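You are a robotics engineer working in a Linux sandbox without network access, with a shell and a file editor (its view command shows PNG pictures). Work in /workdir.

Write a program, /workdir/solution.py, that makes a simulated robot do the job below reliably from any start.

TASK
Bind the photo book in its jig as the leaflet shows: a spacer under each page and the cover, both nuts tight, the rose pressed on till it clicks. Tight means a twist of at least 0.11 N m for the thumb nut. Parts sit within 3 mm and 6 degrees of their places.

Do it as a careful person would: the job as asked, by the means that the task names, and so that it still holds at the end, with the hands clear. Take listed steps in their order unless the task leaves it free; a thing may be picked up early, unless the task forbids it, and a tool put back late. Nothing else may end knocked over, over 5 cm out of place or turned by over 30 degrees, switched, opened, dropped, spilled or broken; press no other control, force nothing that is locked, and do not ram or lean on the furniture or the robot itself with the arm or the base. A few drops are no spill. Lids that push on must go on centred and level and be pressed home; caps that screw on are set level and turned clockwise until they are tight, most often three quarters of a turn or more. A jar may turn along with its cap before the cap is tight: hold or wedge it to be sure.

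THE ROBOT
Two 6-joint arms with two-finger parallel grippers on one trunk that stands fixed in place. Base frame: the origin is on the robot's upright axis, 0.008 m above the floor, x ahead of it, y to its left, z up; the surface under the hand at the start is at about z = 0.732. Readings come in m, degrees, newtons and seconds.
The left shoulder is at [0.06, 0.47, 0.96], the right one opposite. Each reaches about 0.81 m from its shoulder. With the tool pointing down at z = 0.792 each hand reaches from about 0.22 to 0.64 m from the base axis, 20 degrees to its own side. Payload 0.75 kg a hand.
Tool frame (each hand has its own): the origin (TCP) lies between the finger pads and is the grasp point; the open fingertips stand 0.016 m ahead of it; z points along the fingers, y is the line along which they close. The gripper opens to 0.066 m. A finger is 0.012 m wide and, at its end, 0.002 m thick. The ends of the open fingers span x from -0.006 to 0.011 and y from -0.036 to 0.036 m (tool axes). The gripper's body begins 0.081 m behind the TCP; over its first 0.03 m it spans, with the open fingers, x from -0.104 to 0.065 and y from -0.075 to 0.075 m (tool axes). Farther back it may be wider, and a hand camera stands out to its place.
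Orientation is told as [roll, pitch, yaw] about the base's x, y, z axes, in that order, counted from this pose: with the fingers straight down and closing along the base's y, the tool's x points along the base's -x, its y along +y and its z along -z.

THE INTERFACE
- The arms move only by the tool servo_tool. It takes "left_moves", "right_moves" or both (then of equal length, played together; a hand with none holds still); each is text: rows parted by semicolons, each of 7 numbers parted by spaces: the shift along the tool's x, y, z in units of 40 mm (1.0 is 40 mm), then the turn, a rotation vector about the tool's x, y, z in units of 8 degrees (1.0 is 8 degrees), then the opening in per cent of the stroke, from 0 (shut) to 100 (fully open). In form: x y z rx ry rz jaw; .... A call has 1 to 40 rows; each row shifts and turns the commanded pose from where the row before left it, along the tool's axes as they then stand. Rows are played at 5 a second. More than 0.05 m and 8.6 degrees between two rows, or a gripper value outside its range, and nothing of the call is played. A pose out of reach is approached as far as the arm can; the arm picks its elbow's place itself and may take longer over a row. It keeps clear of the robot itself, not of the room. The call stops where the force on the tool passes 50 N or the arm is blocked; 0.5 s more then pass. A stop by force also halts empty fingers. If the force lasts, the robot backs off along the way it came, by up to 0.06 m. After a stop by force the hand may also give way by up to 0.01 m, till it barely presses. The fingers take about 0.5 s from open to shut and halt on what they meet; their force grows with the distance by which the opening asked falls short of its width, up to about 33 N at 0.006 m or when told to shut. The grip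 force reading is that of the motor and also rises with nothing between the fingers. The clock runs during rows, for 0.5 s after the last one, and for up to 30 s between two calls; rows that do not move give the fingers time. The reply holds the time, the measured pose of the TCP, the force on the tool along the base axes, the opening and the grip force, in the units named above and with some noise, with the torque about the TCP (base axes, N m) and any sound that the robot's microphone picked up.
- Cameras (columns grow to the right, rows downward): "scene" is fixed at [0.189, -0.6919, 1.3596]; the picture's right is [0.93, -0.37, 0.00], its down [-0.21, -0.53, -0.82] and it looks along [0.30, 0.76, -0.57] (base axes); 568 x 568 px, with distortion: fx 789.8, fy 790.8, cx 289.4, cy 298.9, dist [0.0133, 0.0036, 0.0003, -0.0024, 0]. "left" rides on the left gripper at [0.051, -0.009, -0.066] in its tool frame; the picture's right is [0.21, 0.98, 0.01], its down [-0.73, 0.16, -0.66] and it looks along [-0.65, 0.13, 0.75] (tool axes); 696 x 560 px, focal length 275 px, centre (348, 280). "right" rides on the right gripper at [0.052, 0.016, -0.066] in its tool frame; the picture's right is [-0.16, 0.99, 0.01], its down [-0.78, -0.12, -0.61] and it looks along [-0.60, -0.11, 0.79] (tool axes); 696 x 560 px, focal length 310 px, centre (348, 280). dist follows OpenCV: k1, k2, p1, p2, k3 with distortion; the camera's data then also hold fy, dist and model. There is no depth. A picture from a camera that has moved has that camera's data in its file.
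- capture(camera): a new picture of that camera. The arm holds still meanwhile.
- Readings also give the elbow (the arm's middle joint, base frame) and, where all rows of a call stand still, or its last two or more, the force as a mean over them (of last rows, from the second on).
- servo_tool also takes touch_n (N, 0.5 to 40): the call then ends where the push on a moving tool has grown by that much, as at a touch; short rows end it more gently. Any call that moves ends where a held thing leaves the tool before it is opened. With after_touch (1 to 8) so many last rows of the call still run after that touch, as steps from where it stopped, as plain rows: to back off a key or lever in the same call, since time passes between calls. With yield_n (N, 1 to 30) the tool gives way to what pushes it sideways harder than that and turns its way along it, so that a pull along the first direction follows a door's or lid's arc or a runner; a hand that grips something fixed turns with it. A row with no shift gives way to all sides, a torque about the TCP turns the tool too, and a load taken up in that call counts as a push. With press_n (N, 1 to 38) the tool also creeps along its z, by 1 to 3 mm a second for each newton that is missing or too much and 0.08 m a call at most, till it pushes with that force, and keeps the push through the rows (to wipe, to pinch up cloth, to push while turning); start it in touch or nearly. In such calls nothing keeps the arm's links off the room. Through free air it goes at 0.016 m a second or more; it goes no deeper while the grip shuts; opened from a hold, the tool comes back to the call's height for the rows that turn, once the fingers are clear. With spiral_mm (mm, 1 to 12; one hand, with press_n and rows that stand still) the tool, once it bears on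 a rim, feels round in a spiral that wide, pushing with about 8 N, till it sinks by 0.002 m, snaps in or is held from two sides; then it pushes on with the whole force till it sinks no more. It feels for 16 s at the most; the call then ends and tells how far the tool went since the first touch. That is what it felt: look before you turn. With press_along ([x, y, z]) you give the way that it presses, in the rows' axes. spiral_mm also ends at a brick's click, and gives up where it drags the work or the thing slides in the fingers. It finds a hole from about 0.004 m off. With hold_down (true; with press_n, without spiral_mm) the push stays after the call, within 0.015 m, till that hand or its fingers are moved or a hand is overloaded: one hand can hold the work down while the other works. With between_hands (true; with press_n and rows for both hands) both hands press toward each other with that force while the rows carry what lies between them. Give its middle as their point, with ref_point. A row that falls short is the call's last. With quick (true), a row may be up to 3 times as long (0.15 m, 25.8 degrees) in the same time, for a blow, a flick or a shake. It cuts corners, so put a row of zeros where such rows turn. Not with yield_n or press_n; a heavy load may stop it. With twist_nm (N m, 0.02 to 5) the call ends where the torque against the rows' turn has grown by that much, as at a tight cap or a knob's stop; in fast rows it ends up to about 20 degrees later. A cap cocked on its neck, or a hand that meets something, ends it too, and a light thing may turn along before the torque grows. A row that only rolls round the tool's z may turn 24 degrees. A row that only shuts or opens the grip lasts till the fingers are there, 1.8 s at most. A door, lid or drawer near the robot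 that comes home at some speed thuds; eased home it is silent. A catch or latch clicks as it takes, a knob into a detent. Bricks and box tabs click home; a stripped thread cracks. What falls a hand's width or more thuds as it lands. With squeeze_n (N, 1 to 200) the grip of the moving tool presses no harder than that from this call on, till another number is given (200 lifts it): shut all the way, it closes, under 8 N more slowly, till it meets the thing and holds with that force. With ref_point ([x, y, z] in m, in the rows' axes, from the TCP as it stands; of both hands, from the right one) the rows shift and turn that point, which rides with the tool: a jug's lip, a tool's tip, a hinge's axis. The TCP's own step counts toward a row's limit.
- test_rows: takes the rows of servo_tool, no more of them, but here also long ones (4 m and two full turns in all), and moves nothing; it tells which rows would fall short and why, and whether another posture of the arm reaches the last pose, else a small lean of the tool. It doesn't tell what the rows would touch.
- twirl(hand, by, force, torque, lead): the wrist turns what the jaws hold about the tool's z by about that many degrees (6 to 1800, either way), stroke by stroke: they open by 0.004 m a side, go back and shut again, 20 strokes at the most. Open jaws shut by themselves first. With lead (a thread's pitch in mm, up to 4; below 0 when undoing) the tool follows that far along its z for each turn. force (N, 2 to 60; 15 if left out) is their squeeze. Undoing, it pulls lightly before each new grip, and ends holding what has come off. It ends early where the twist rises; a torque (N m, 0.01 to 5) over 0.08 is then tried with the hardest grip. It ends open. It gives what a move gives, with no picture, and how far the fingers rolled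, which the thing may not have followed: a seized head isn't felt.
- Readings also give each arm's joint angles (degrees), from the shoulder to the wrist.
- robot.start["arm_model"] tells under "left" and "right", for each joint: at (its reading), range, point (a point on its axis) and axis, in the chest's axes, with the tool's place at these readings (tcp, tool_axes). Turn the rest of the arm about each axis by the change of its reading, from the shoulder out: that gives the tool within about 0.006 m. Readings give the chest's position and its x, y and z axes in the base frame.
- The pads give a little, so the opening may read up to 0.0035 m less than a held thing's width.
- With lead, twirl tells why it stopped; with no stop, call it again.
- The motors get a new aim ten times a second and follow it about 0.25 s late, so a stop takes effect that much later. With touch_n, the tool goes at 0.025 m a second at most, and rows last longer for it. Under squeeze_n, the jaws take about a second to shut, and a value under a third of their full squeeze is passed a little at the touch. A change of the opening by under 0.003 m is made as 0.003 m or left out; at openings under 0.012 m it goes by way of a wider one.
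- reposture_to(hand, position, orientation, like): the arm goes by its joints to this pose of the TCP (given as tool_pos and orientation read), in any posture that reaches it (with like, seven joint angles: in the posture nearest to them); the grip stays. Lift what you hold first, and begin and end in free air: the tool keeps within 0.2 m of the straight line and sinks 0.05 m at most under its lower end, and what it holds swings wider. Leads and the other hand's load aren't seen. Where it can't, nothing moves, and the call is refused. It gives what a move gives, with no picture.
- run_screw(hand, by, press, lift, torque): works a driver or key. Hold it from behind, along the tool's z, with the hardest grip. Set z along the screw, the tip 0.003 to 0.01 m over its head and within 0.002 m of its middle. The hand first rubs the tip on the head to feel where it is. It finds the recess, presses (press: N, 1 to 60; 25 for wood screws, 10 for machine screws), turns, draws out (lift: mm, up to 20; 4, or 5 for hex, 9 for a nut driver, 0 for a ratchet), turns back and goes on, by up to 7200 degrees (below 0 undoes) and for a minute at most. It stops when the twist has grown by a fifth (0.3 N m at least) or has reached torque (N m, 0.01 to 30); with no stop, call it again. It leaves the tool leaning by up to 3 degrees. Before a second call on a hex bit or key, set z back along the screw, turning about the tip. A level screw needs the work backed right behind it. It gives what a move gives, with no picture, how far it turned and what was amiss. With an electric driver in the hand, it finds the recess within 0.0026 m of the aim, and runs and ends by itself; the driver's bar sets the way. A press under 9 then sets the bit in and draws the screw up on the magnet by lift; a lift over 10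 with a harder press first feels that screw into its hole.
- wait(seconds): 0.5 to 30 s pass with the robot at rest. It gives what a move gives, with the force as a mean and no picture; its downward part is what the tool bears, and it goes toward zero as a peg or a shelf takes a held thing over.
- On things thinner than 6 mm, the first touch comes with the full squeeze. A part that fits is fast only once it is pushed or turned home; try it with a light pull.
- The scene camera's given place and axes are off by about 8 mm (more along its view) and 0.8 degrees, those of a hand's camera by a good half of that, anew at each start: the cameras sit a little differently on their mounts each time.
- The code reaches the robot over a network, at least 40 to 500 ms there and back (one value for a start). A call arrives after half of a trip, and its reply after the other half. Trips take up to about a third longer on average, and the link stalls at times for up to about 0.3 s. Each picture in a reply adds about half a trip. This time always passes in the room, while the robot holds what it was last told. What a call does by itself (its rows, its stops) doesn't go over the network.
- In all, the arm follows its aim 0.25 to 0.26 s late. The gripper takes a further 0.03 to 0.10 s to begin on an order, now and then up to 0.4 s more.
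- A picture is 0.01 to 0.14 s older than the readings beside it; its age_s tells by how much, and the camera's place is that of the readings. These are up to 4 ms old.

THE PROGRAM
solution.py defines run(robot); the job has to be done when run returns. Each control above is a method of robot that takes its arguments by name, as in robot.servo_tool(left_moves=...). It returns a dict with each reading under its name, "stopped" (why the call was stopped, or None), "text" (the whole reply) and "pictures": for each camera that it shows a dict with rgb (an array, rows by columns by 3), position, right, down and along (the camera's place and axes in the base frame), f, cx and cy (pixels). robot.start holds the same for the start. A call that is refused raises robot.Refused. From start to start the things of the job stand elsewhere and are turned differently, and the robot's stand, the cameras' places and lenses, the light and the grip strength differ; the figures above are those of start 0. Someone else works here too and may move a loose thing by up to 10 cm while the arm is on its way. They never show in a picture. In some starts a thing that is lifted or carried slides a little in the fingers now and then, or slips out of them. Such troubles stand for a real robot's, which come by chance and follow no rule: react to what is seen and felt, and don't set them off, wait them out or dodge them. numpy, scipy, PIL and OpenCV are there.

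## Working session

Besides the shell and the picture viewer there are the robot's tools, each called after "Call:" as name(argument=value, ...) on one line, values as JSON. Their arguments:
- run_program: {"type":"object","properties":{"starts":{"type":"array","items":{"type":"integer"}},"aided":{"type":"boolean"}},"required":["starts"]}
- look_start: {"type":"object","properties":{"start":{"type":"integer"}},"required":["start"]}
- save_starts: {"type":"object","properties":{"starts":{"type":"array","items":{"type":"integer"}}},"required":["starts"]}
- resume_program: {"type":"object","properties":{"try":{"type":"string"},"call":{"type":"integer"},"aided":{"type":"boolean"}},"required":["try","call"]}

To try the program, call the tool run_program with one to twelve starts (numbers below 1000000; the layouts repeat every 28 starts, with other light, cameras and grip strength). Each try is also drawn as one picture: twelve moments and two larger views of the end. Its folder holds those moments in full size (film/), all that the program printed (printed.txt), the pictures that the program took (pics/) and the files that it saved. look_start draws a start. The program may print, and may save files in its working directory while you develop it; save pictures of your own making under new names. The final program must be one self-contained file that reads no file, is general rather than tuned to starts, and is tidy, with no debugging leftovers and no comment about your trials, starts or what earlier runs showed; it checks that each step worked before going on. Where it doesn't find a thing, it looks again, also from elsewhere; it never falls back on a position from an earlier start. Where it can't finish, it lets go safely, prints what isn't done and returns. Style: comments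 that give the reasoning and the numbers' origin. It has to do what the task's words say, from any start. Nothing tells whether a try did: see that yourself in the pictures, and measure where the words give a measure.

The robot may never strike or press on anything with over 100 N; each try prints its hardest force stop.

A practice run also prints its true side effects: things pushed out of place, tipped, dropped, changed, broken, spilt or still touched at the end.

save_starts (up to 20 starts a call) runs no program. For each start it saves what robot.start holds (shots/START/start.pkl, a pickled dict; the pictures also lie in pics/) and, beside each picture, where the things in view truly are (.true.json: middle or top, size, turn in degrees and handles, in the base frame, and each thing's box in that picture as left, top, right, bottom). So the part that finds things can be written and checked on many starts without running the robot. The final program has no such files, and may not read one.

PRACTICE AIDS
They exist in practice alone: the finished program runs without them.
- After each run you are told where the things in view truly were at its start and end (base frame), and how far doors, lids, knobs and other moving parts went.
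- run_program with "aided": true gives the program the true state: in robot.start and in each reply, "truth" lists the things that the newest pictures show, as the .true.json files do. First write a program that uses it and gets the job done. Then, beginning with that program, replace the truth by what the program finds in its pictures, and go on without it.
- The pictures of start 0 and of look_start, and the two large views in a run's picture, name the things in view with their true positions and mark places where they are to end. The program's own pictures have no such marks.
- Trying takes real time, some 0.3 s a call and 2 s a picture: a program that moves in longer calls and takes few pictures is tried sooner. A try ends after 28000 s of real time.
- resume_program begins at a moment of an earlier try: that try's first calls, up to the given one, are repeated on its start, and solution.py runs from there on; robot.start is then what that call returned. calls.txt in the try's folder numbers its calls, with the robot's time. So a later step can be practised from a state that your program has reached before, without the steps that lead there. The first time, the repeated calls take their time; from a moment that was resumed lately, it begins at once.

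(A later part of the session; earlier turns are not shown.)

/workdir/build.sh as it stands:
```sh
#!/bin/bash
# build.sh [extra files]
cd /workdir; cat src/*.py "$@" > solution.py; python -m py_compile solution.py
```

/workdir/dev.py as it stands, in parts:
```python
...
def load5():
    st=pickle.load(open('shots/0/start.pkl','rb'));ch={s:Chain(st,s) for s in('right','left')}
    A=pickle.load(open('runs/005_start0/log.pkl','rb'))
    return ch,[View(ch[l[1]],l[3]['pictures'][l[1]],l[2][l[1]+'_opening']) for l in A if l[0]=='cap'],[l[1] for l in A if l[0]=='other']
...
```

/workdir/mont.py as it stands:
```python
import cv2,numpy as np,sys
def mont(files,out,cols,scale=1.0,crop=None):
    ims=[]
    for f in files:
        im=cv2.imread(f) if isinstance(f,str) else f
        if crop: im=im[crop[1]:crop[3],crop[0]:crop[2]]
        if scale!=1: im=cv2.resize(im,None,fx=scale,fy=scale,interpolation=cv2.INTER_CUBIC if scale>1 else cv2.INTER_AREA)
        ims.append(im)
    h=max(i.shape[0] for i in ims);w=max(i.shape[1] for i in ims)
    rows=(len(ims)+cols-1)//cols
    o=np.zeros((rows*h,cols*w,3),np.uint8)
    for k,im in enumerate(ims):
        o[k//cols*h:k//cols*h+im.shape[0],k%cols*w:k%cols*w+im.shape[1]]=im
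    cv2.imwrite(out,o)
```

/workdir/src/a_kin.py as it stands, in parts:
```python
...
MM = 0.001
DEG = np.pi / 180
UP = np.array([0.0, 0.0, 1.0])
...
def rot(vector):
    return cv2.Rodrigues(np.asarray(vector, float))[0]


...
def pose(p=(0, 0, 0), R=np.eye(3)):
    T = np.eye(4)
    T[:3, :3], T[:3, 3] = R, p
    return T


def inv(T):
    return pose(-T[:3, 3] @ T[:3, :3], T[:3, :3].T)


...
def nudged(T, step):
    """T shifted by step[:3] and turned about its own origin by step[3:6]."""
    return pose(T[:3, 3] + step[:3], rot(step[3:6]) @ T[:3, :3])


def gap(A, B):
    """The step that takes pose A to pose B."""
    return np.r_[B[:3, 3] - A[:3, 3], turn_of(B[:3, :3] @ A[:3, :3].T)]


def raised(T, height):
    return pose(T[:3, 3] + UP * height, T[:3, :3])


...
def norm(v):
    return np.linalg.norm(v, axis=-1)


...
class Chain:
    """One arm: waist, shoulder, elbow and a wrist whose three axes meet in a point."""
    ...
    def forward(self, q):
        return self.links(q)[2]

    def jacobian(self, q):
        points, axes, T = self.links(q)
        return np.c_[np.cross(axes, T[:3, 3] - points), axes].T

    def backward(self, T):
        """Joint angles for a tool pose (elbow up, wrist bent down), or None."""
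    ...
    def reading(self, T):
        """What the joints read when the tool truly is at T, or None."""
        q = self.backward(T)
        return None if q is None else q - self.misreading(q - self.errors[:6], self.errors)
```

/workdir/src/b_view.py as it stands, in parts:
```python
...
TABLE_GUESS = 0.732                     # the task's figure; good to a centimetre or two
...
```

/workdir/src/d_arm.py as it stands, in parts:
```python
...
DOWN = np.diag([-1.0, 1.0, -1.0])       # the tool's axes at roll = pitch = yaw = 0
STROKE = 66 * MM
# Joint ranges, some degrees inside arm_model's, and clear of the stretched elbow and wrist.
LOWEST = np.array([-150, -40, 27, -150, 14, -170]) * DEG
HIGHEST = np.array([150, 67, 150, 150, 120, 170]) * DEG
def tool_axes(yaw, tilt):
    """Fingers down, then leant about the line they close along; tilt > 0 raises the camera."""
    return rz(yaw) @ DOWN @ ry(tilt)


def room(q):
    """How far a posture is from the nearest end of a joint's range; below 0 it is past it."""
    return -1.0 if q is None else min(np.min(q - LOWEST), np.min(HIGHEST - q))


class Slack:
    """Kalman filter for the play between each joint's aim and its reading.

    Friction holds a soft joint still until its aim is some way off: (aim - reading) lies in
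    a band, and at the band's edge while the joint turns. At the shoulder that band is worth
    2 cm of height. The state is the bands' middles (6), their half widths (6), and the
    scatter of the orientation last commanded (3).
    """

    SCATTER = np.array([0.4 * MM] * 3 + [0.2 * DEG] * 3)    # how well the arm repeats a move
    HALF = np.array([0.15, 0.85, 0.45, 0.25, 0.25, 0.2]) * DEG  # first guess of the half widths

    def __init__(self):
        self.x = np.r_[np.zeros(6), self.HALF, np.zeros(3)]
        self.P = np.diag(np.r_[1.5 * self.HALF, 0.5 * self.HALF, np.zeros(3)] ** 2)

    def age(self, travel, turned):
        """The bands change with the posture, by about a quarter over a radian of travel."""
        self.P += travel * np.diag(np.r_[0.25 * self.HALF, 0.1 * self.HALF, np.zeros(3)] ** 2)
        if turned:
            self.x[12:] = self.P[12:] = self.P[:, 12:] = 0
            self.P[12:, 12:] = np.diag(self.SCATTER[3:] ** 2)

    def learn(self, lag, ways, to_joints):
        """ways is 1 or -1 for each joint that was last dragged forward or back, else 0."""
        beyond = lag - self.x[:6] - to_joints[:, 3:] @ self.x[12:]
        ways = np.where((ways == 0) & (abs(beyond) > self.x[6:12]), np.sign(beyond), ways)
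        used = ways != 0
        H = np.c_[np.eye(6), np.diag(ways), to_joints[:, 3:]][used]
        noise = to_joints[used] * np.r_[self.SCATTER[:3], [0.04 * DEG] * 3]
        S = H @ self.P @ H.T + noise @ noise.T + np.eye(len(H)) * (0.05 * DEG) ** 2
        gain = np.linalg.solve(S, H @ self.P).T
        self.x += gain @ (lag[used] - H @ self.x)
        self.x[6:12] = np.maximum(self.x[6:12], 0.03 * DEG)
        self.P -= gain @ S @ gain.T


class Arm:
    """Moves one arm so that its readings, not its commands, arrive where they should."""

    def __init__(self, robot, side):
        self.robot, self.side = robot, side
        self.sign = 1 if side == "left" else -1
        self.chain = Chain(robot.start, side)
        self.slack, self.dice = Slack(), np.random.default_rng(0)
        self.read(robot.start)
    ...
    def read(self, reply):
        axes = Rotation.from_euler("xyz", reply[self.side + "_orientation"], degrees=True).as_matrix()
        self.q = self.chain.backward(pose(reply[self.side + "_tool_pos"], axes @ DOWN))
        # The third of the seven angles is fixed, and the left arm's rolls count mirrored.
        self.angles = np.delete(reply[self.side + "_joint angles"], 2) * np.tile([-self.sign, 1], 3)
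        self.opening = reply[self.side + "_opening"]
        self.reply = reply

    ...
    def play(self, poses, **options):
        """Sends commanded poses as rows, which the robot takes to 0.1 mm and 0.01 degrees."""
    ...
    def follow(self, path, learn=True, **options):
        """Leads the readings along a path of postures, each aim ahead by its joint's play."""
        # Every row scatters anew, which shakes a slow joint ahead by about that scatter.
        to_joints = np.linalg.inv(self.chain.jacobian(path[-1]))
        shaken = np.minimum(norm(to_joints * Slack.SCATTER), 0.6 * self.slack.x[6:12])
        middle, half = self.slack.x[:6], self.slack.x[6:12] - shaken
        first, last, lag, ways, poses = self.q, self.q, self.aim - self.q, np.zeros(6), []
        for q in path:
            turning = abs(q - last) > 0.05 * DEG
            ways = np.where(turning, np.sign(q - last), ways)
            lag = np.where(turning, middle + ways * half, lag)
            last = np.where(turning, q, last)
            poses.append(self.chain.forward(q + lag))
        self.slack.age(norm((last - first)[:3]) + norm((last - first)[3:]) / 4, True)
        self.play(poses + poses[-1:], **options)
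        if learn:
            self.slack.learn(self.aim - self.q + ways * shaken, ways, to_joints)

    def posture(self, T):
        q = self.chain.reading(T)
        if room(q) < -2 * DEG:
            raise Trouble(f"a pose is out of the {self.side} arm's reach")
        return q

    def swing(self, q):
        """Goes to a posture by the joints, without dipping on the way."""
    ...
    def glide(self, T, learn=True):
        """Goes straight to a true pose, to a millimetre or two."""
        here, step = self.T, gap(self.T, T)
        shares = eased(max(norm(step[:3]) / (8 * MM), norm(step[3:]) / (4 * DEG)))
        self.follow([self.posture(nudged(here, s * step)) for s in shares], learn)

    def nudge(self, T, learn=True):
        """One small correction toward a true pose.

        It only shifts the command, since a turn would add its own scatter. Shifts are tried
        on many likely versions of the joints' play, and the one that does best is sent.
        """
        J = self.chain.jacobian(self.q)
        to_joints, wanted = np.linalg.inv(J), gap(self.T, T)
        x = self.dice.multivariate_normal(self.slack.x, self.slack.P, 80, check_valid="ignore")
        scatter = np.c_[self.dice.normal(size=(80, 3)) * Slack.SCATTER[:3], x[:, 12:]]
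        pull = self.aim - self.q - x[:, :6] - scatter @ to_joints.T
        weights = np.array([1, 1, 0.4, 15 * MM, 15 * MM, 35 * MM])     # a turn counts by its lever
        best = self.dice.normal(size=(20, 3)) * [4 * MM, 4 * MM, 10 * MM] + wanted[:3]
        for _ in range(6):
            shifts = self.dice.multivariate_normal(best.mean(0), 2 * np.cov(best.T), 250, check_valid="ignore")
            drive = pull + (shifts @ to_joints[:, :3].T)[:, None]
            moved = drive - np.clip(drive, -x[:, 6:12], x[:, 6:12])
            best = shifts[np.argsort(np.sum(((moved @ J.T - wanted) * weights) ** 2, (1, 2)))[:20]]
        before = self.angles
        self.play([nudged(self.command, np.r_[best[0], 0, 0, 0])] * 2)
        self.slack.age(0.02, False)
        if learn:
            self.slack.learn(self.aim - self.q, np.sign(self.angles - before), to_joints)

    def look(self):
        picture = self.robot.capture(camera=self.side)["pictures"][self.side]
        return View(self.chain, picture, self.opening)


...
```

Call:
run_program(starts=[0,1], aided=true)

```text
start 0: the program ran to its end; ended at 396 s after 192 calls; force stops 0; side effects: the hand isn't clear of flip rose; picture: runs/011_start0/film.png
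truly, at the start (base frame, m): spacer strip middle [0.301, 0.062, 0.733], turned 2.0 degrees; book page middle [0.51, -0.247, 0.745], turned 68.0 degrees; spacer strip middle [0.308, -0.004, 0.744], turned -2.0 degrees; book page middle [0.31, 0.158, 0.744], turned 93.0 degrees; spacer strip middle [0.306, -0.039, 0.744], turned 10.0 degrees; book page middle [0.402, 0.159, 0.744], turned -105.0 degrees; spacer strip middle [0.303, -0.063, 0.744], turned 1.0 degrees; book page middle [0.44, -0.195, 0.745], turned 86.0 degrees; spacer strip middle [0.316, -0.11, 0.744], turned 16.0 degrees; book cover middle [0.508, 0.168, 0.742], turned -8.0 degrees; thumb nut middle [0.596, -0.052, 0.737], turned -133.0 degrees; thumb nut middle [0.621, -0.22, 0.737], turned -175.0 degrees; rose button middle [0.574, -0.007, 0.739], turned -81.0 degrees; rose pot middle [0.457, 0.376, 0.746], turned -96.0 degrees; rose pot middle [0.398, 0.32, 0.746], turned -50.0 degrees; chimney middle [0.419, 0.402, 0.748], turned -111.0 degrees
truly, at the end (base frame, m): book page middle [0.51, -0.247, 0.745], turned 68.0 degrees; book page middle [0.31, 0.158, 0.744], turned 93.0 degrees; spacer strip middle [0.306, -0.039, 0.744], turned 10.0 degrees; book page middle [0.402, 0.159, 0.744], turned -105.0 degrees; spacer strip middle [0.303, -0.063, 0.744], turned 1.0 degrees; book page middle [0.44, -0.195, 0.745], turned 86.0 degrees; spacer strip middle [0.316, -0.11, 0.744], turned 16.0 degrees; book cover middle [0.508, 0.168, 0.742], turned -8.0 degrees; thumb nut middle [0.621, -0.22, 0.737], turned -175.0 degrees; rose button middle [0.574, -0.007, 0.739], turned -81.0 degrees; book back board middle [0.477, -0.034, 0.756], turned -85.0 degrees; board rest middle [0.402, 0.159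, 0.736], turned -89.0 degrees; board rest middle [0.315, -0.059, 0.737], turned 6.0 degrees; board rest middle [0.473, -0.224, 0.737], turned -126.0 degrees; rose pot middle [0.457, 0.376, 0.746], turned -96.0 degrees; rose pot middle [0.398, 0.32, 0.746], turned -50.0 degrees
truly, parts that move: pink mailer left inner wall turns from 90 (shut) to 0 (open) degrees: -0 at the start, -0 to -0 on the way, -0 at the end

start 1: the program crashed; ended at 246 s after 132 calls; force stops 1, the hardest at 50 N; side effects: flip back is still touched; picture: runs/011_start1/film.png
truly, at the start (base frame, m): spacer strip middle [0.304, 0.11, 0.747], turned 4.0 degrees; book page middle [0.415, -0.174, 0.759], turned -82.0 degrees; spacer strip middle [0.318, 0.07, 0.757], turned 5.0 degrees; book page middle [0.501, -0.154, 0.759], turned 98.0 degrees; spacer strip middle [0.32, 0.008, 0.757], turned 13.0 degrees; book page middle [0.312, 0.203, 0.758], turned -95.0 degrees; spacer strip middle [0.324, -0.013, 0.757], turned 13.0 degrees; book page middle [0.488, 0.176, 0.758], turned -105.0 degrees; spacer strip middle [0.324, -0.044, 0.757], turned 2.0 degrees; book cover middle [0.399, 0.191, 0.759], turned -113.0 degrees; thumb nut middle [0.564, 0.179, 0.751], turned -67.0 degrees; thumb nut middle [0.57, -0.108, 0.751], turned -112.0 degrees; rose button middle [0.571, -0.028, 0.753], turned 43.0 degrees; board rest middle [0.324, -0.002, 0.75], turned 4.0 degrees; board rest middle [0.459, -0.163, 0.75], turned -79.0 degrees; pink mailer left inner wall middle [0.389, -0.288, 0.747], turned to -0.0 degrees (shut 90.0, open 0.0)
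truly, at the end (base frame, m): spacer strip middle [0.304, 0.11, 0.747], turned 4.0 degrees; book page middle [0.415, -0.174, 0.759], turned -82.0 degrees; spacer strip middle [0.318, 0.07, 0.757], turned 5.0 degrees; book page middle [0.501, -0.154, 0.759], turned 98.0 degrees; spacer strip middle [0.32, 0.008, 0.757], turned 13.0 degrees; book page middle [0.312, 0.203, 0.758], turned -95.0 degrees; spacer strip middle [0.324, -0.013, 0.757], turned 13.0 degrees; book page middle [0.488, 0.176, 0.758], turned -105.0 degrees; spacer strip middle [0.324, -0.044, 0.757], turned 2.0 degrees; book cover middle [0.399, 0.191, 0.759], turned -113.0 degrees; thumb nut middle [0.564, 0.179, 0.751], turned -67.0 degrees; rose button middle [0.571, -0.028, 0.753], turned 43.0 degrees; book back board middle [0.482, 0.036, 0.768], turned -83.0 degrees; board rest middle [0.459, -0.163, 0.75], turned -79.0 degrees; board rest middle [0.324, -0.002, 0.75], turned 4.0 degrees; board rest middle [0.399, 0.191, 0.75], turned -98.0 degrees
truly, parts that move: pink mailer left inner wall turns from 90 (shut) to 0 (open) degrees: -0 at the start, -0 to -0 on the way, -0 at the end; pink mailer left wall top turns from 90 (shut) to 0 (open) degrees: -0 at the start, -0 to -0 on the way, -0 at the end
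Traceback (most recent call last):
  File "solution.py", line 643, in run
    a.swing(c.backward(pose([.35,-.1,.86],tool_axes(rng.uniform(-90,90)*DEG,10*DEG))))
    ~~~~~~~^^^^^^^^^^^^^^^^^^^^^^^^^^^^^^^^^^^^^^^^^^^^^^^^^^^^^^^^^^^^^^^^^^^^^^^^^^^
  File "solution.py", line 586, in swing
    self.follow(path)
    ~~~~~~~~~~~^^^^^^
  File "solution.py", line 567, in follow
    self.play(poses + poses[-1:], **options)
    ~~~~~~~~~^^^^^^^^^^^^^^^^^^^^^^^^^^^^^^^
  File "solution.py", line 632, in play
    q,an=s.q,s.angles;_p(s,poses,**k);LOG.append((s.side,q,an,[s.chain.backward(p) for p in poses],s.aim,s.q,s.angles,s.reply))
                      ~~^^^^^^^^^^^^^
  File "solution.py", line 551, in play
    raise Trouble(f"the {self.side} arm stopped short: {self.reply['stopped'] or 'out of reach'}")
<run_path>.Trouble: the right arm stopped short: stopped in row 6 (right hand): the force on the tool passed its limit at 50 N (the readings are from after the stop); the commanded pose is now the measured one
```

```bash
cd /workdir; for d in $(ls -d runs/* | tail -2); do cat $d/out.txt | tr -s ' ' | awk '/^\[/{print ""; next} {printf "%s%s ", ($1=="sink"?"s":""), $NF}'; echo; grep '^\[' $d/out.txt | tail -2; done
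```

```text
1.20 0.73 0.32 0.51 0.54 0.90 0.80 0.82 0.81 0.85 s1.08 s0.57 s0.32 s1.43 s0.28 s2.84 
1.96 2.10 1.34 1.03 0.78 0.45 0.36 0.36 0.36 0.36 s0.20 s0.22 s0.14 s0.22 s0.71 s3.96 
2.48 1.21 1.20 0.42 0.42 0.42 0.42 0.42 0.10 s0.86 s0.85 s0.36 s0.20 s0.72 s1.27 
1.03 0.78 0.73 0.73 0.73 0.73 0.73 0.73 0.73 0.73 s0.86 s0.41 s0.54 s1.08 s0.14 s0.85 
1.80 0.58 0.40 0.40 0.40 0.40 0.22 s0.32 s0.41 s0.86 s1.25 s0.64 s0.61 
1.17 0.41 1.14 0.61 0.61 0.61 0.57 0.57 0.42 0.42 s1.10 s0.61 s2.52 s0.71 s0.32 s0.36 
2.33 0.64 0.78 0.78 0.78 0.41 0.41 0.67 0.76 0.00 s0.85 s2.25 s0.78 s0.20 s0.22 s1.49 
1.49 0.76 0.45 0.30 s0.50 s0.10 s0.36 s0.85 s0.73 s0.63 
1.21 1.46 1.22 0.85 0.85 0.30 0.40 0.40 0.40 0.28 s0.45 s0.10 s0.41 s0.41 s0.85 s0.82 
0.95 2.05 0.51 0.61 0.40 0.30 s0.40 s1.21 s0.89 s0.40 s0.36 s1.28 
0.91 0.10 0.58 0.32 0.42 0.42 0.42 0.42 0.42 0.61 s1.36 s0.61 s0.14 s0.32 s1.14 s1.42 
0.20 1.14 0.10 s0.78 s0.22 s0.45 s0.10 s0.36 s0.32 
[ 38.47  60.51  45.44  28.16  58.42 114.81] [-0.05 -0.68  0.53  0.01 -0.26 -0.07  0.17  0.89  0.33  0.13  0.22  0.15 -0.14  0.03  0.04]
[ 38.41  62.99  40.45  27.49  60.66 116.11] [-0.04 -0.69  0.53  0.   -0.27 -0.14  0.18  0.8   0.26  0.14  0.15  0.12 -0.11  0.04  0.11]

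0.82 1.22 0.78 1.34 0.63 0.94 0.64 0.14 s0.40 s0.63 s0.36 s0.36 s0.54 s0.40 
2.82 0.14 0.20 s0.54 s0.45 s2.14 s1.17 s0.81 s0.81 
0.81 0.28 0.94 0.14 s0.50 s0.32 s0.40 s0.81 s0.36 s0.67 
0.92 0.71 1.32 0.51 0.36 0.63 0.36 0.36 0.42 0.42 s0.51 s0.78 s0.89 s0.94 s0.92 s1.00 
1.84 1.36 0.73 0.71 0.71 0.28 s1.00 s0.86 s1.36 s1.12 s0.58 s0.54 
1.02 0.85 0.22 s0.10 s0.10 s0.32 s0.85 s0.20 s0.81 
1.00 0.73 0.89 0.54 1.02 1.20 0.45 0.54 0.54 0.54 s0.10 s0.40 s0.50 s0.22 s1.03 s2.02 
2.11 0.73 0.85 1.00 1.04 0.81 0.70 0.95 0.61 0.51 s0.70 s1.63 s1.60 s1.20 s0.50 s0.50 
0.82 0.81 1.00 1.50 0.00 s0.20 s0.10 s0.45 s0.41 s0.60 s1.00 
[ 38.64  54.6   57.28  30.09  53.16 111.49] [ 0.01 -0.42  0.26 -0.02 -0.24 -0.07  0.18  0.92  0.52  0.1   0.29  0.19 -0.28  0.05  0.1 ]
[ 38.57  56.4   53.67  29.45  54.76 112.54] [ 0.06 -0.39  0.18 -0.08 -0.2  -0.07  0.2   0.88  0.47  0.14  0.28  0.21 -0.26 -0.13  0.15]
```

```bash
cd /workdir; rm -f v/*; cat > lag.py <<'E'
from dev import *
L=pickle.load(open('runs/011_start0/log.pkl','rb'))
ims=[]
for j in range(6):
    h=170;im=np.full((h,1200,3),255,np.uint8);rng=[.5,1.5,1.2,.8,.8,.8][j];c=[0,-.6,.4,0,-.2,0][j]
    cv2.line(im,(0,h//2),(1200,h//2),(200,200,200));cv2.line(im,(0,0),(1200,0),(0,0,0));cv2.putText(im,f'{j} {c}+-{rng}',(5,15),0,.5,(0,0,0))
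    for i,(s,q0,a0,P,aim,q,a1,r) in enumerate(L):
        d=a1[j]-a0[j];col=(0,0,255) if d>0 else (255,0,0) if d<0 else (170,170,170)
        p=(5+i*6,int(h/2-((aim-q)[j]/DEG-c)/rng*h/2))
        cv2.circle(im,p,3 if len(P)==2 else 4,col,-1 if len(P)==2 else 1)
    ims.append(im)
cv2.imwrite('v/p.png',np.vstack(ims))
E
python lag.py
```

```text
(no output)
```

View /workdir/v/p.png

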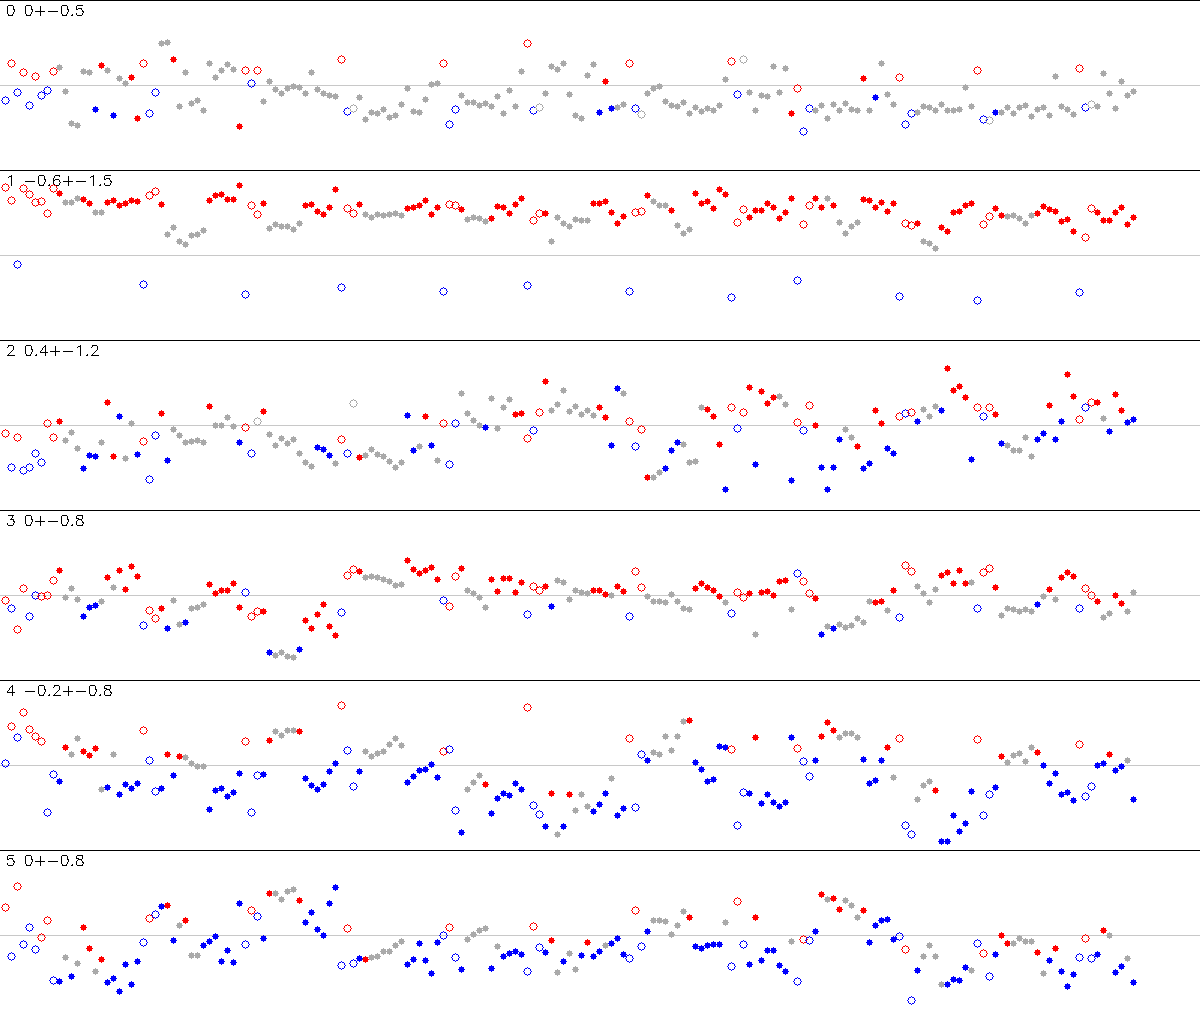

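```bash
cd /workdir; cat > simarm.py <<'E'
from dev import *
class Fake:
    class Refused(Exception): pass
    def __init__(s,seed=0,start=0):
        s.start=pickle.load(open(f'shots/{start}/start.pkl','rb'));s.rng=np.random.default_rng(seed);s.S={};s.calls=0
        for side in('left','right'):
            c=Chain(s.start,side);T=pose(s.start[side+'_tool_pos'],Rotation.from_euler('xyz',s.start[side+'_orientation'],degrees=True).as_matrix()@DOWN)
            s.S[side]=dict(c=c,cmd=T,q=c.backward(T),n=np.zeros(6),h=np.array([.15,.85,.42,.1,.17,.1])*DEG*s.rng.uniform(.8,1.2,6),op=.066)
    def servo_tool(s,left_moves=None,right_moves=None,**k):
        side='left' if left_moves else 'right';A=s.S[side];c=A['c'];s.trace=[];s.calls+=1
        for r in (left_moves or right_moves).split(';'):
            r=np.array(r.split(),float);A['cmd']=A['cmd']@pose(r[:3]*.04,rot(r[3:6]*8*DEG));rho=.5
            if abs(r[:6]).max()>0: A['n'][:3]=rho*A['n'][:3]+np.sqrt(1-rho**2)*s.rng.normal(size=3)*.4*MM
            if abs(r[3:6]).max()>0: A['n'][3:]=rho*A['n'][3:]+np.sqrt(1-rho**2)*s.rng.normal(size=3)*.18*DEG
            aim=c.backward(nudged(A['cmd'],A['n']));rr=norm((A['cmd'][:3,3]-c.shoulder)[:2])
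            mid=np.array([0,-1.1*rr,.6*rr,0,-.2,0])*DEG
            A['q']=np.clip(A['q'],aim-mid-A['h'],aim-mid+A['h']);A['op']=r[6]*.00066;s.trace.append(A['q'])
        o=dict(stopped=None,text='',t=0)
        for side,A in s.S.items():
            T=A['c'].forward(A['q']);o[side+'_tool_pos']=T[:3,3].round(4);o[side+'_orientation']=Rotation.from_matrix(T[:3,:3]@DOWN).as_euler('xyz',degrees=True).round(1)
            o[side+'_joint angles']=np.insert(A['q']/DEG*np.tile([1 if side=='right' else -1,1],3),2,0).round(1);o[side+'_opening']=A['op']
        return o
def old(a,T):
    a.swing(a.posture(raised(T,.025)));a.glide(raised(T,.007))
    for i in range(8):
        a.nudge(raised(T,.003))
        if norm(gap(a.T,T)[:2])<.3*MM: break
    a.nudge(raised(T,-.001))
def slant(a,T,r,t):
    u=np.r_[np.cos(a.posture(T)[0]),np.sin(a.posture(T)[0]),0];return np.r_[UP-r*u+t*np.cross(UP,u),0,0,0]
def kf(r,t,stops):
    def f(a,T):
        d=slant(a,T,r,t);a.swing(a.posture(nudged(T,.028*d)));a.glide(nudged(T,.018*d))
        for h in stops: a.nudge(nudged(T,h*MM*d))
    return f
def avg(r,t,stops,g):
    def f(a,T):
        d=slant(a,T,r,t);a.swing(a.posture(nudged(T,.028*d)));a.glide(nudged(T,.018*d));off=None
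        for k,h in enumerate(stops):
            now=a.command[:3,3]-a.T[:3,3];off=now if k<2 else off+g*(now-off)
            a.play([pose(T[:3,3]+h*MM*d[:3]+off,a.command[:3,:3])])
    return f
if __name__=='__main__':
  for name,f in [('old',old),('kf',kf(.2,.25,(13,9,6,3,0))),('avg.2',avg(.2,.25,(13,9,6,3,0),.55)),('avg.3',avg(.3,.3,(13,9,6,3,0),.55)),('avg.1',avg(.1,.1,(13,9,6,3,0),.55)),('avg0',avg(0,0,(13,9,6,3,0),.55)),('avg-',avg(-.15,.15,(13,9,6,3,0),.55)),('avgfine',avg(.15,.15,(13,9,6,4,3,2,1,0),.7))]:
    E=[]
    for seed in range(6):
        a=Arm(Fake(seed),'right');c=a.chain;rng=np.random.default_rng(seed)
        for k in range(4): a.swing(c.backward(pose([.35,-.15,.88]+rng.normal(size=3)*.03,tool_axes(rng.uniform(-90,90)*DEG,10*DEG))))
        for k in range(12):
            T=pose([.45+.006*k,-.05+.004*k,.80],tool_axes(-88*DEG,30*DEG))
            a.swing(c.backward(pose([.38,-.1,.86],tool_axes(rng.uniform(-90,0)*DEG,10*DEG))));f(a,T);E.append(gap(T,a.T)/([MM]*3+[DEG]*3))
    E=np.array(E);l=norm(E[:,:2]);print(name,'mean',E.mean(0),'sd',E.std(0),'rms %.2f p>1 %.2f'%(np.sqrt((l**2).mean()),(l>1).mean()))
E
time python simarm.py
```

```text
old mean [ 0.13 -0.05 -1.49 -0.11  0.12 -0.08] sd [0.48 0.46 0.95 0.3  0.36 0.2 ] rms 0.68 p>1 0.08
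kf mean [ 0.09 -0.02 -0.    0.1  -0.16 -0.05] sd [0.45 0.46 0.82 0.26 0.3  0.23] rms 0.65 p>1 0.08
avg.2 mean [-0.3  -0.2  -0.56 -0.02 -0.06  0.03] sd [0.76 0.67 1.13 0.29 0.32 0.2 ] rms 1.08 p>1 0.24
avg.3 mean [-0.14 -0.07 -0.22 -0.09 -0.06  0.05] sd [0.55 0.44 0.66 0.23 0.26 0.19] rms 0.72 p>1 0.10
avg.1 mean [-0.62 -0.31 -0.91  0.04 -0.09  0.01] sd [1.07 0.8  1.53 0.32 0.38 0.21] rms 1.51 p>1 0.51
avg0 mean [-0.17 -0.28 -0.28 -0.03 -0.07 -0.09] sd [0.66 0.55 1.05 0.37 0.46 0.29] rms 0.92 p>1 0.26
avg- mean [-0.02  0.1   0.18  0.04 -0.1   0.07] sd [0.55 0.44 1.04 0.22 0.23 0.22] rms 0.72 p>1 0.12
avgfine mean [ 0.17  0.01  0.09  0.16 -0.18 -0.01] sd [0.72 0.48 0.99 0.29 0.28 0.23] rms 0.88 p>1 0.24
real	0m13.391s
user	0m13.266s
sys	0m0.312s
```

```bash
cd /workdir; python - <<'E'
s=open('src/d_arm.py').read()
i=s.index('class Slack');j=s.index('class Arm')
s=s[:i]+'''class Slack:
    """Kalman filter for the play between each joint's aim and its reading.

    Friction holds a soft joint still until its aim is some way off: (aim - reading) lies in
    a band, and at the band's edge while the joint turns. At the shoulder that band is worth
    2 cm of height. The state is the bands' middles (6), their half widths (6), and the
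    chance error of the pose last commanded (6).
    """

    SCATTER = np.array([0.42 * MM] * 3 + [0.2 * DEG] * 3)           # the arm's repeatability
    HALF = np.array([0.15, 0.85, 0.42, 0.1, 0.17, 0.1]) * DEG       # this arm type's half widths

    def __init__(self):
        self.x = np.r_[np.zeros(6), self.HALF, np.zeros(6)]
        self.P = np.diag(np.r_[1.5 * self.HALF, 0.2 * self.HALF, self.SCATTER] ** 2)

    def age(self, travel, kept):
        """The bands drift as the posture changes (rad); a move keeps a share of the chance error."""
        keep = np.r_[np.ones(12), kept]
        drift = np.r_[self.HALF * [0.1, 0.3, 0.3, 0.3, 0.5, 0.3], self.HALF * 0.05]
        self.x *= keep
        self.P = self.P * np.outer(keep, keep) + np.diag(np.r_[travel * drift ** 2, (1 - kept ** 2) * self.SCATTER ** 2])

    def learn(self, lag, ways, to_joints, doubt):
        """ways is 1 or -1 for each joint that was last dragged forward or back, else 0."""
        beyond = lag - self.x[:6] - to_joints @ self.x[12:]
        ways = np.where((ways == 0) & (abs(beyond) > self.x[6:12]), np.sign(beyond), ways)
        used = ways != 0
        H = np.c_[np.eye(6), np.diag(ways), to_joints][used]
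        rounding = to_joints[used] * ROUNDING
        S = H @ self.P @ H.T + rounding @ rounding.T + np.diag((0.01 * DEG + doubt * self.HALF[used]) ** 2)
        gain = np.linalg.solve(S, H @ self.P).T
        self.x += gain @ (lag[used] - H @ self.x)
        self.x[6:12] = np.maximum(self.x[6:12], 0.4 * self.HALF)
        self.P -= gain @ S @ gain.T


'''+s[j:]
s=s.replace("STROKE = 66 * MM\n","STROKE = 66 * MM\nROUNDING = np.array([0.03 * MM] * 3 + [0.03 * DEG] * 3)     # readings come in 0.1 mm and 0.1 degrees\n")
s=s.replace("""        # The third of the seven angles is fixed, and the left arm's rolls count mirrored.
        self.angles = np.delete(reply[self.side + "_joint angles"], 2) * np.tile([-self.sign, 1], 3)
""","")
s=s.replace("/ 4, True)","/ 4, np.zeros(6))").replace("ways * shaken, ways, to_joints)","ways * shaken, ways, to_joints, 0.4)")
s=s.replace("""        x = self.dice.multivariate_normal(self.slack.x, self.slack.P, 80, check_valid="ignore")
        scatter = np.c_[self.dice.normal(size=(80, 3)) * Slack.SCATTER[:3], x[:, 12:]]
        pull = self.aim - self.q - x[:, :6] - scatter @ to_joints.T
""","""        self.slack.age(0.02, np.repeat([0.5, 1], 3))
        x = self.dice.multivariate_normal(np.zeros(18), self.slack.P, 40, check_valid="ignore")
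        x = self.slack.x + np.r_[x, -x]
        pull = self.aim - self.q - x[:, :6] - x[:, 12:] @ to_joints.T
""")
s=s.replace("before = self.angles","before = self.q").replace("""        self.slack.age(0.02, False)
        if learn:
            self.slack.learn(self.aim - self.q, np.sign(self.angles - before), to_joints)
""","""        if learn:
            dragged = abs(self.q - before) > 3 * norm(to_joints * ROUNDING)
            self.slack.learn(self.aim - self.q, np.sign(self.q - before) * dragged, to_joints, 0.1)
""")
open('src/d_arm.py','w').write(s)
s=open('simarm.py').read()
i=s.index("for name,f in");j=s.index("    E=[]")
s=s[:i]+"for name,f in [('old',old),('kf',kf(.2,.25,(13,9,6,3,0))),('kf0',kf(0,0,(10,5,2,0))),('kf-',kf(-.3,.1,(10,5,2,0))),('kfs',kf(0,0,(10,5,3,2,1,0))),('kfl',kf(0,0,(15,10,5,0)))]:\n"+s[j:]
open('simarm.py','w').write(s)
E
time python simarm.py; cat > replay.py <<'E'
from dev import *
L=pickle.load(open('runs/011_start0/log.pkl','rb'));c=Chain(pickle.load(open('shots/0/start.pkl','rb')),'right')
def ev(rho=.5,d1=.4,d2=.1,sh=.6,tr=.02,rr=1):
    S=Slack();E=[]
    for s,q0,a0,P,aim,q,a1,r in L:
        J=c.jacobian(q);K=np.linalg.inv(J)
        if len(P)>2:
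            S.age(norm((q-q0)[:3])+norm((q-q0)[3:])/4,np.zeros(6));w=np.sign(P[-1]-P[-4])*(abs(P[-1]-P[-4])>.05*DEG);S.learn(aim-q+w*np.minimum(norm(K*S.SCATTER),sh*S.x[6:12]),w,K,d1)
        else:
            S.age(tr,np.repeat([rho,rr],3));x=np.random.default_rng(0).multivariate_normal(S.x,S.P,300,check_valid='ignore');d=aim-q0-x[:,:6]-x[:,12:]@K.T;m=(d-np.clip(d,-x[:,6:12],x[:,6:12])).mean(0)
            if c.forward(q)[2,3]>.775: E.append((J@(q-q0-m))[:3]/MM)
            S.learn(aim-q,np.sign(q-q0)*(abs(q-q0)>3*norm(K*ROUNDING)),K,d2)
    return np.sqrt(np.mean(np.square(E),0)).round(3).tolist(),S.x[6:12]/DEG
for k in [{},dict(rho=.2),dict(rho=.75),dict(rho=.9),dict(d1=1),dict(d2=.3),dict(d2=0),dict(sh=.3),dict(tr=.1),dict(tr=0),dict(rr=.98)]: print(k,*ev(**k))
E
python replay.py
```

```text
old mean [ 0.07  0.06 -0.92  0.1  -0.12 -0.07] sd [0.43 0.4  0.89 0.32 0.41 0.22] rms 0.60 p>1 0.06
kf mean [ 0.11  0.11  0.06  0.21 -0.29  0.  ] sd [0.49 0.44 0.74 0.24 0.3  0.21] rms 0.68 p>1 0.08
kf0 mean [ 0.04 -0.01  0.57  0.02 -0.02 -0.06] sd [0.35 0.3  0.89 0.29 0.35 0.18] rms 0.46 p>1 0.03
kf- mean [-0.04  0.04  0.33 -0.1   0.15 -0.03] sd [0.51 0.38 1.11 0.29 0.38 0.23] rms 0.63 p>1 0.10
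kfs mean [-0.02 -0.08  0.37  0.09 -0.09 -0.07] sd [0.33 0.35 0.91 0.28 0.36 0.19] rms 0.49 p>1 0.07
kfl mean [-0.04  0.02 -0.08  0.1  -0.1  -0.05] sd [0.37 0.34 0.7  0.29 0.37 0.21] rms 0.51 p>1 0.03
{} [0.557, 0.436, 0.92] [0.08 0.4  0.34 0.13 0.17 0.12]
{'rho': 0.2} [0.537, 0.425, 0.919] [0.09 0.39 0.34 0.13 0.17 0.12]
{'rho': 0.75} [0.57, 0.443, 0.937] [0.08 0.39 0.33 0.13 0.17 0.13]
{'rho': 0.9} [0.581, 0.448, 0.956] [0.07 0.39 0.31 0.13 0.17 0.13]
{'d1': 1} [0.592, 0.47, 0.975] [0.07 0.35 0.33 0.12 0.16 0.12]
{'d2': 0.3} [0.484, 0.388, 0.875] [0.1  0.59 0.34 0.14 0.18 0.14]
{'d2': 0} [0.585, 0.441, 0.928] [0.08 0.38 0.34 0.12 0.16 0.12]
{'sh': 0.3} [0.553, 0.415, 0.904] [0.08 0.4  0.32 0.13 0.16 0.12]
{'tr': 0.1} [0.568, 0.433, 0.956] [0.08 0.41 0.34 0.13 0.18 0.13]
{'tr': 0} [0.569, 0.454, 0.955] [0.09 0.39 0.33 0.13 0.17 0.12]
{'rr': 0.98} [0.54, 0.413, 0.907] [0.08 0.4  0.33 0.13 0.18 0.12]
real	0m16.650s
user	0m16.336s
sys	0m0.512s
```

```bash
cd /workdir; cat > replay.py <<'E'
from dev import *
L=pickle.load(open('runs/011_start0/log.pkl','rb'));c=Chain(pickle.load(open('shots/0/start.pkl','rb')),'right')
def ev(rho=.5,d1=.4,d2=.2,sh=.6,tr=.02,th=3,t0=0,gate=.5,sc=.42,pre=0,verbose=0):
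    Slack.SCATTER[:3]=sc*MM;S=Slack();E=[]
    for s,q0,a0,P,aim,q,a1,r in L:
        J=c.jacobian(q);K=np.linalg.inv(J)
        if len(P)>2:
            S.age(norm((q-q0)[:3])+norm((q-q0)[3:])/4,np.zeros(6));w=np.sign(P[-1]-P[-4])*(abs(P[-1]-P[-4])>.05*DEG);S.learn(aim-q+w*np.minimum(norm(K*S.SCATTER),sh*S.x[6:12]),w,K,d1)
        else:
            S.age(tr,np.repeat([rho,1],3));x=np.random.default_rng(0).multivariate_normal(S.x,S.P,300,check_valid='ignore');d=aim-q0-x[:,:6]-x[:,12:]@K.T;m=(d-np.clip(d,-x[:,6:12],x[:,6:12])).mean(0)+pre*(aim-la)
            w=np.sign(q-q0)*(abs(q-q0)>t0*S.HALF+th*norm(K*ROUNDING))
            w*=w*d.mean(0)>S.x[6:12]*gate-2.5*d.std(0)
            if c.forward(q)[2,3]>.775:
                E.append((J@(q-q0-m))[:3]/MM)
                if verbose and norm(E[-1][:2])>1: print(E[-1],'pred',m/DEG,'got',(q-q0)/DEG,'daim',(aim-la)/DEG)
                S.learn(aim-q,w,K,d2)
        la=aim
    return np.sqrt(np.mean(np.square(E),0)).round(3).tolist(),S.x[6:12]/DEG
for k in [dict(verbose=1),dict(rho=.2),dict(rho=.75),dict(d1=1),dict(d1=.2),dict(d2=.4),dict(d2=.1),dict(sh=.3),dict(sh=0),dict(tr=.1),dict(tr=0),dict(th=5),dict(t0=.3),dict(gate=1),dict(sc=.55),dict(sc=.33),dict(pre=.05)]: print(k,*ev(**k))
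E
python replay.py | tr -s ' '
```

```text
[0.87 0.62 0.73] pred [ 0. 0.23 0.57 0.55 -1.13 -0.97] got [-0.01 0.27 0.37 0.58 -1.13 -0.94] daim [-0.04 0.43 0.93 0.81 -1.1 -1.15]
[-1.05 -0.64 -1.27] pred [ 0. 1.03 -0.15 0.39 -0.49 -0.58] got [-0.01 1.05 0.09 0.55 -0.53 -0.77] daim [-0.03 1.07 -0.51 0.36 -0.44 -0.52]
[-0.79 -0.64 -1.09] pred [-0. 0.36 -0.14 0.17 -0.36 -0.16] got [-0.03 0.41 -0.03 0.22 -0.25 -0.24] daim [ 0.1 0.42 -0.1 0.15 -0.32 -0.15]
[1.02 0.58 0.3 ] pred [ 0. 0.85 0.07 0.37 -0.62 -0.44] got [-0.01 0.93 -0.11 0.39 -0.73 -0.51] daim [ 0.13 0.82 -0. 0.39 -0.75 -0.48]
[0.64 1.02 2.64] pred [ 0.02 0.53 -0.03 0.08 -0.28 -0.05] got [ 0.05 0.3 -0.03 0.16 -0.43 -0.08] daim [ 0.12 0.59 -0.1 0.19 -0.48 -0.22]
[-1.19 0.85 0.06] pred [ 0.19 0.63 0.11 0.21 -0.78 -0.02] got [ 0.33 0.52 0.33 0.28 -0.98 -0.07] daim [ 0.52 0.55 0.19 0.24 -0.87 -0.01]
[0.9 0.55 1.37] pred [-0. 0.05 -0.06 -0.02 0.01 0.06] got [-0.01 0.04 -0.26 -0.04 0.02 0.02] daim [-0.1 0.03 -0.2 -0.05 0.19 0.01]
[1.72 1.62 2.65] pred [-0. 0.4 0.59 0.38 -0.93 -0.74] got [ 0. 0.43 0.09 0.42 -0.88 -0.72] daim [-0.02 0.25 0.85 0.46 -0.93 -0.75]
[-1.07 -0.36 -0.64] pred [-0.02 0.11 -0.46 -0.16 0.24 0.2 ] got [ 0.02 -0.02 -0.1 -0.16 0.13 0.16] daim [-0.05 0.13 -0.4 -0.08 0.26 0.11]
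[1.22 0.74 1.95] pred [-0. 0.54 -0.18 -0. -0.01 -0.05] got [-0.01 0.46 -0.34 0.01 -0.15 0.02] daim [ 0. 0.58 -0.26 0.09 -0.28 -0.18]
{'verbose': 1} [0.46, 0.389, 0.803] [0.12 0.85 0.33 0.13 0.19 0.13]
{'rho': 0.2} [0.471, 0.403, 0.821] [0.12 0.84 0.34 0.14 0.19 0.13]
{'rho': 0.75} [0.462, 0.392, 0.806] [0.12 0.85 0.32 0.13 0.19 0.13]
{'d1': 1} [0.513, 0.435, 0.866] [0.1 0.84 0.32 0.13 0.17 0.13]
{'d1': 0.2} [0.446, 0.372, 0.836] [0.15 0.85 0.34 0.14 0.2 0.14]
{'d2': 0.4} [0.431, 0.381, 0.763] [0.17 0.85 0.34 0.14 0.21 0.14]
{'d2': 0.1} [0.479, 0.394, 0.823] [0.11 0.84 0.33 0.13 0.18 0.13]
{'sh': 0.3} [0.466, 0.382, 0.803] [0.11 0.85 0.3 0.13 0.17 0.12]
{'sh': 0} [0.559, 0.436, 0.942] [0.1 0.76 0.27 0.12 0.16 0.11]
{'tr': 0.1} [0.483, 0.412, 0.864] [0.12 0.84 0.33 0.14 0.19 0.14]
{'tr': 0} [0.453, 0.389, 0.796] [0.15 0.85 0.33 0.13 0.19 0.13]
{'th': 5} [0.404, 0.348, 0.697] [0.17 0.85 0.37 0.15 0.21 0.15]
{'t0': 0.3} [0.406, 0.34, 0.724] [0.19 0.86 0.36 0.15 0.2 0.14]
{'gate': 1} [0.456, 0.392, 0.786] [0.16 0.85 0.33 0.14 0.19 0.14]
{'sc': 0.55} [0.471, 0.408, 0.844] [0.13 0.85 0.34 0.13 0.19 0.14]
{'sc': 0.33} [0.458, 0.384, 0.786] [0.14 0.84 0.33 0.14 0.19 0.13]
{'pre': 0.05} [0.471, 0.389, 0.849] [0.12 0.85 0.33 0.13 0.19 0.13]
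```

```bash
cd /workdir; python - <<'E'
s=open('src/d_arm.py').read()
s=s.replace("[0.15, 0.85, 0.42, 0.1, 0.17, 0.1]) * DEG  ","[0.17, 0.85, 0.38, 0.14, 0.2, 0.14]) * DEG ")
s=s.replace("to_joints, 0.4)","to_joints)").replace("dragged, to_joints, 0.1)","dragged, to_joints)").replace(", to_joints, doubt)",", to_joints)").replace("(0.01 * DEG + doubt * self.HALF[used])","(0.3 * np.minimum(self.HALF[used], 0.3 * DEG))")
s=s.replace("> 3 * norm(to_joints * ROUNDING)","> 0.02 * DEG + 4.5 * norm(to_joints * ROUNDING)").replace("age(0.02,","age(0.01,")
open('src/d_arm.py','w').write(s)
s=open('replay.py').read()
s=s.replace(",K,d1)",",K)").replace(",K,d2)",",K)").replace("t0*S.HALF","t0*DEG").replace("th=3,t0=0,gate=.5","th=4.5,t0=.02,gate=-99").replace("tr=.02","tr=.01")
s=s[:s.index('for k in [')]+"for k in [{},dict(gate=.5),dict(sh=.8),dict(t0=.05)]: print(k,*ev(**k))"
open('replay.py','w').write(s)
E
python replay.py
cat > src/e_survey.py <<'E'
# ------------------------------------------------------------------------------ survey

# Looks for the calibration: the spot looked at (x, and y toward the arm's own side), the
# hand's yaw and tilt in degrees, and the camera's height. They turn every wrist joint widely,
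# which tells the errors apart, and together they cover the bench.
LOOKS = [(0.42, 0.05, 20, 5, 0.32), (0.45, 0.18, -10, 10, 0.28), (0.45, 0.05, -50, 25, 0.20),
         (0.50, 0.10, -105, 25, 0.26), (0.36, 0.05, -90, 5, 0.18), (0.33, 0.20, 20, 25, 0.26),
         (0.42, 0.05, 50, 0, 0.18), (0.42, 0.15, 100, 25, 0.20), (0.35, 0.05, 150, 5, 0.20),
         (0.50, 0.15, 170, 25, 0.24)]


def park(arm):
    arm.swing(arm.posture(pose([0.3, 0.45 * arm.sign, 1.0], DOWN)))


def survey(arm):
    views = []
    for x, y, yaw, tilt, height in LOOKS:
        R = tool_axes(-arm.sign * yaw * DEG, tilt * DEG)
        sight = R @ [-0.3, 0, 1]
        p = [x, arm.sign * y, TABLE_GUESS + 0.01] + sight * height / sight[2] - R @ arm.chain.given_mount[:3, 3]
        p[0] = min(p[0], 0.47)          # short of the leaflet, wherever that stands
        inward = (arm.chain.shoulder - p) * [1, 1, 0]
        while room(arm.chain.reading(pose(p, R))) < 3 * DEG:
            p = p + 0.02 * inward
        arm.swing(arm.posture(pose(p, R)))
        views.append(arm.look())
    park(arm)
    return views


E
cat > e5.py <<'E'
import pickle
def run(robot):
    arms=[Arm(robot,'right'),Arm(robot,'left')];park(arms[1]);V=survey(arms[0])+survey(arms[1])
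    pickle.dump(([a.chain.__dict__ for a in arms],[dict(v.__dict__,chain=int(v.chain is arms[1].chain)) for v in V]),open('views.pkl','wb'))
E
./build.sh e5.py
```

```text
{} [0.436, 0.368, 0.826] [0.2  0.85 0.4  0.17 0.24 0.17]
{'gate': 0.5} [0.436, 0.368, 0.826] [0.2  0.85 0.4  0.17 0.24 0.17]
{'sh': 0.8} [0.475, 0.387, 0.855] [0.2  0.86 0.44 0.19 0.27 0.19]
{'t0': 0.05} [0.437, 0.369, 0.807] [0.2  0.86 0.41 0.18 0.24 0.18]
```

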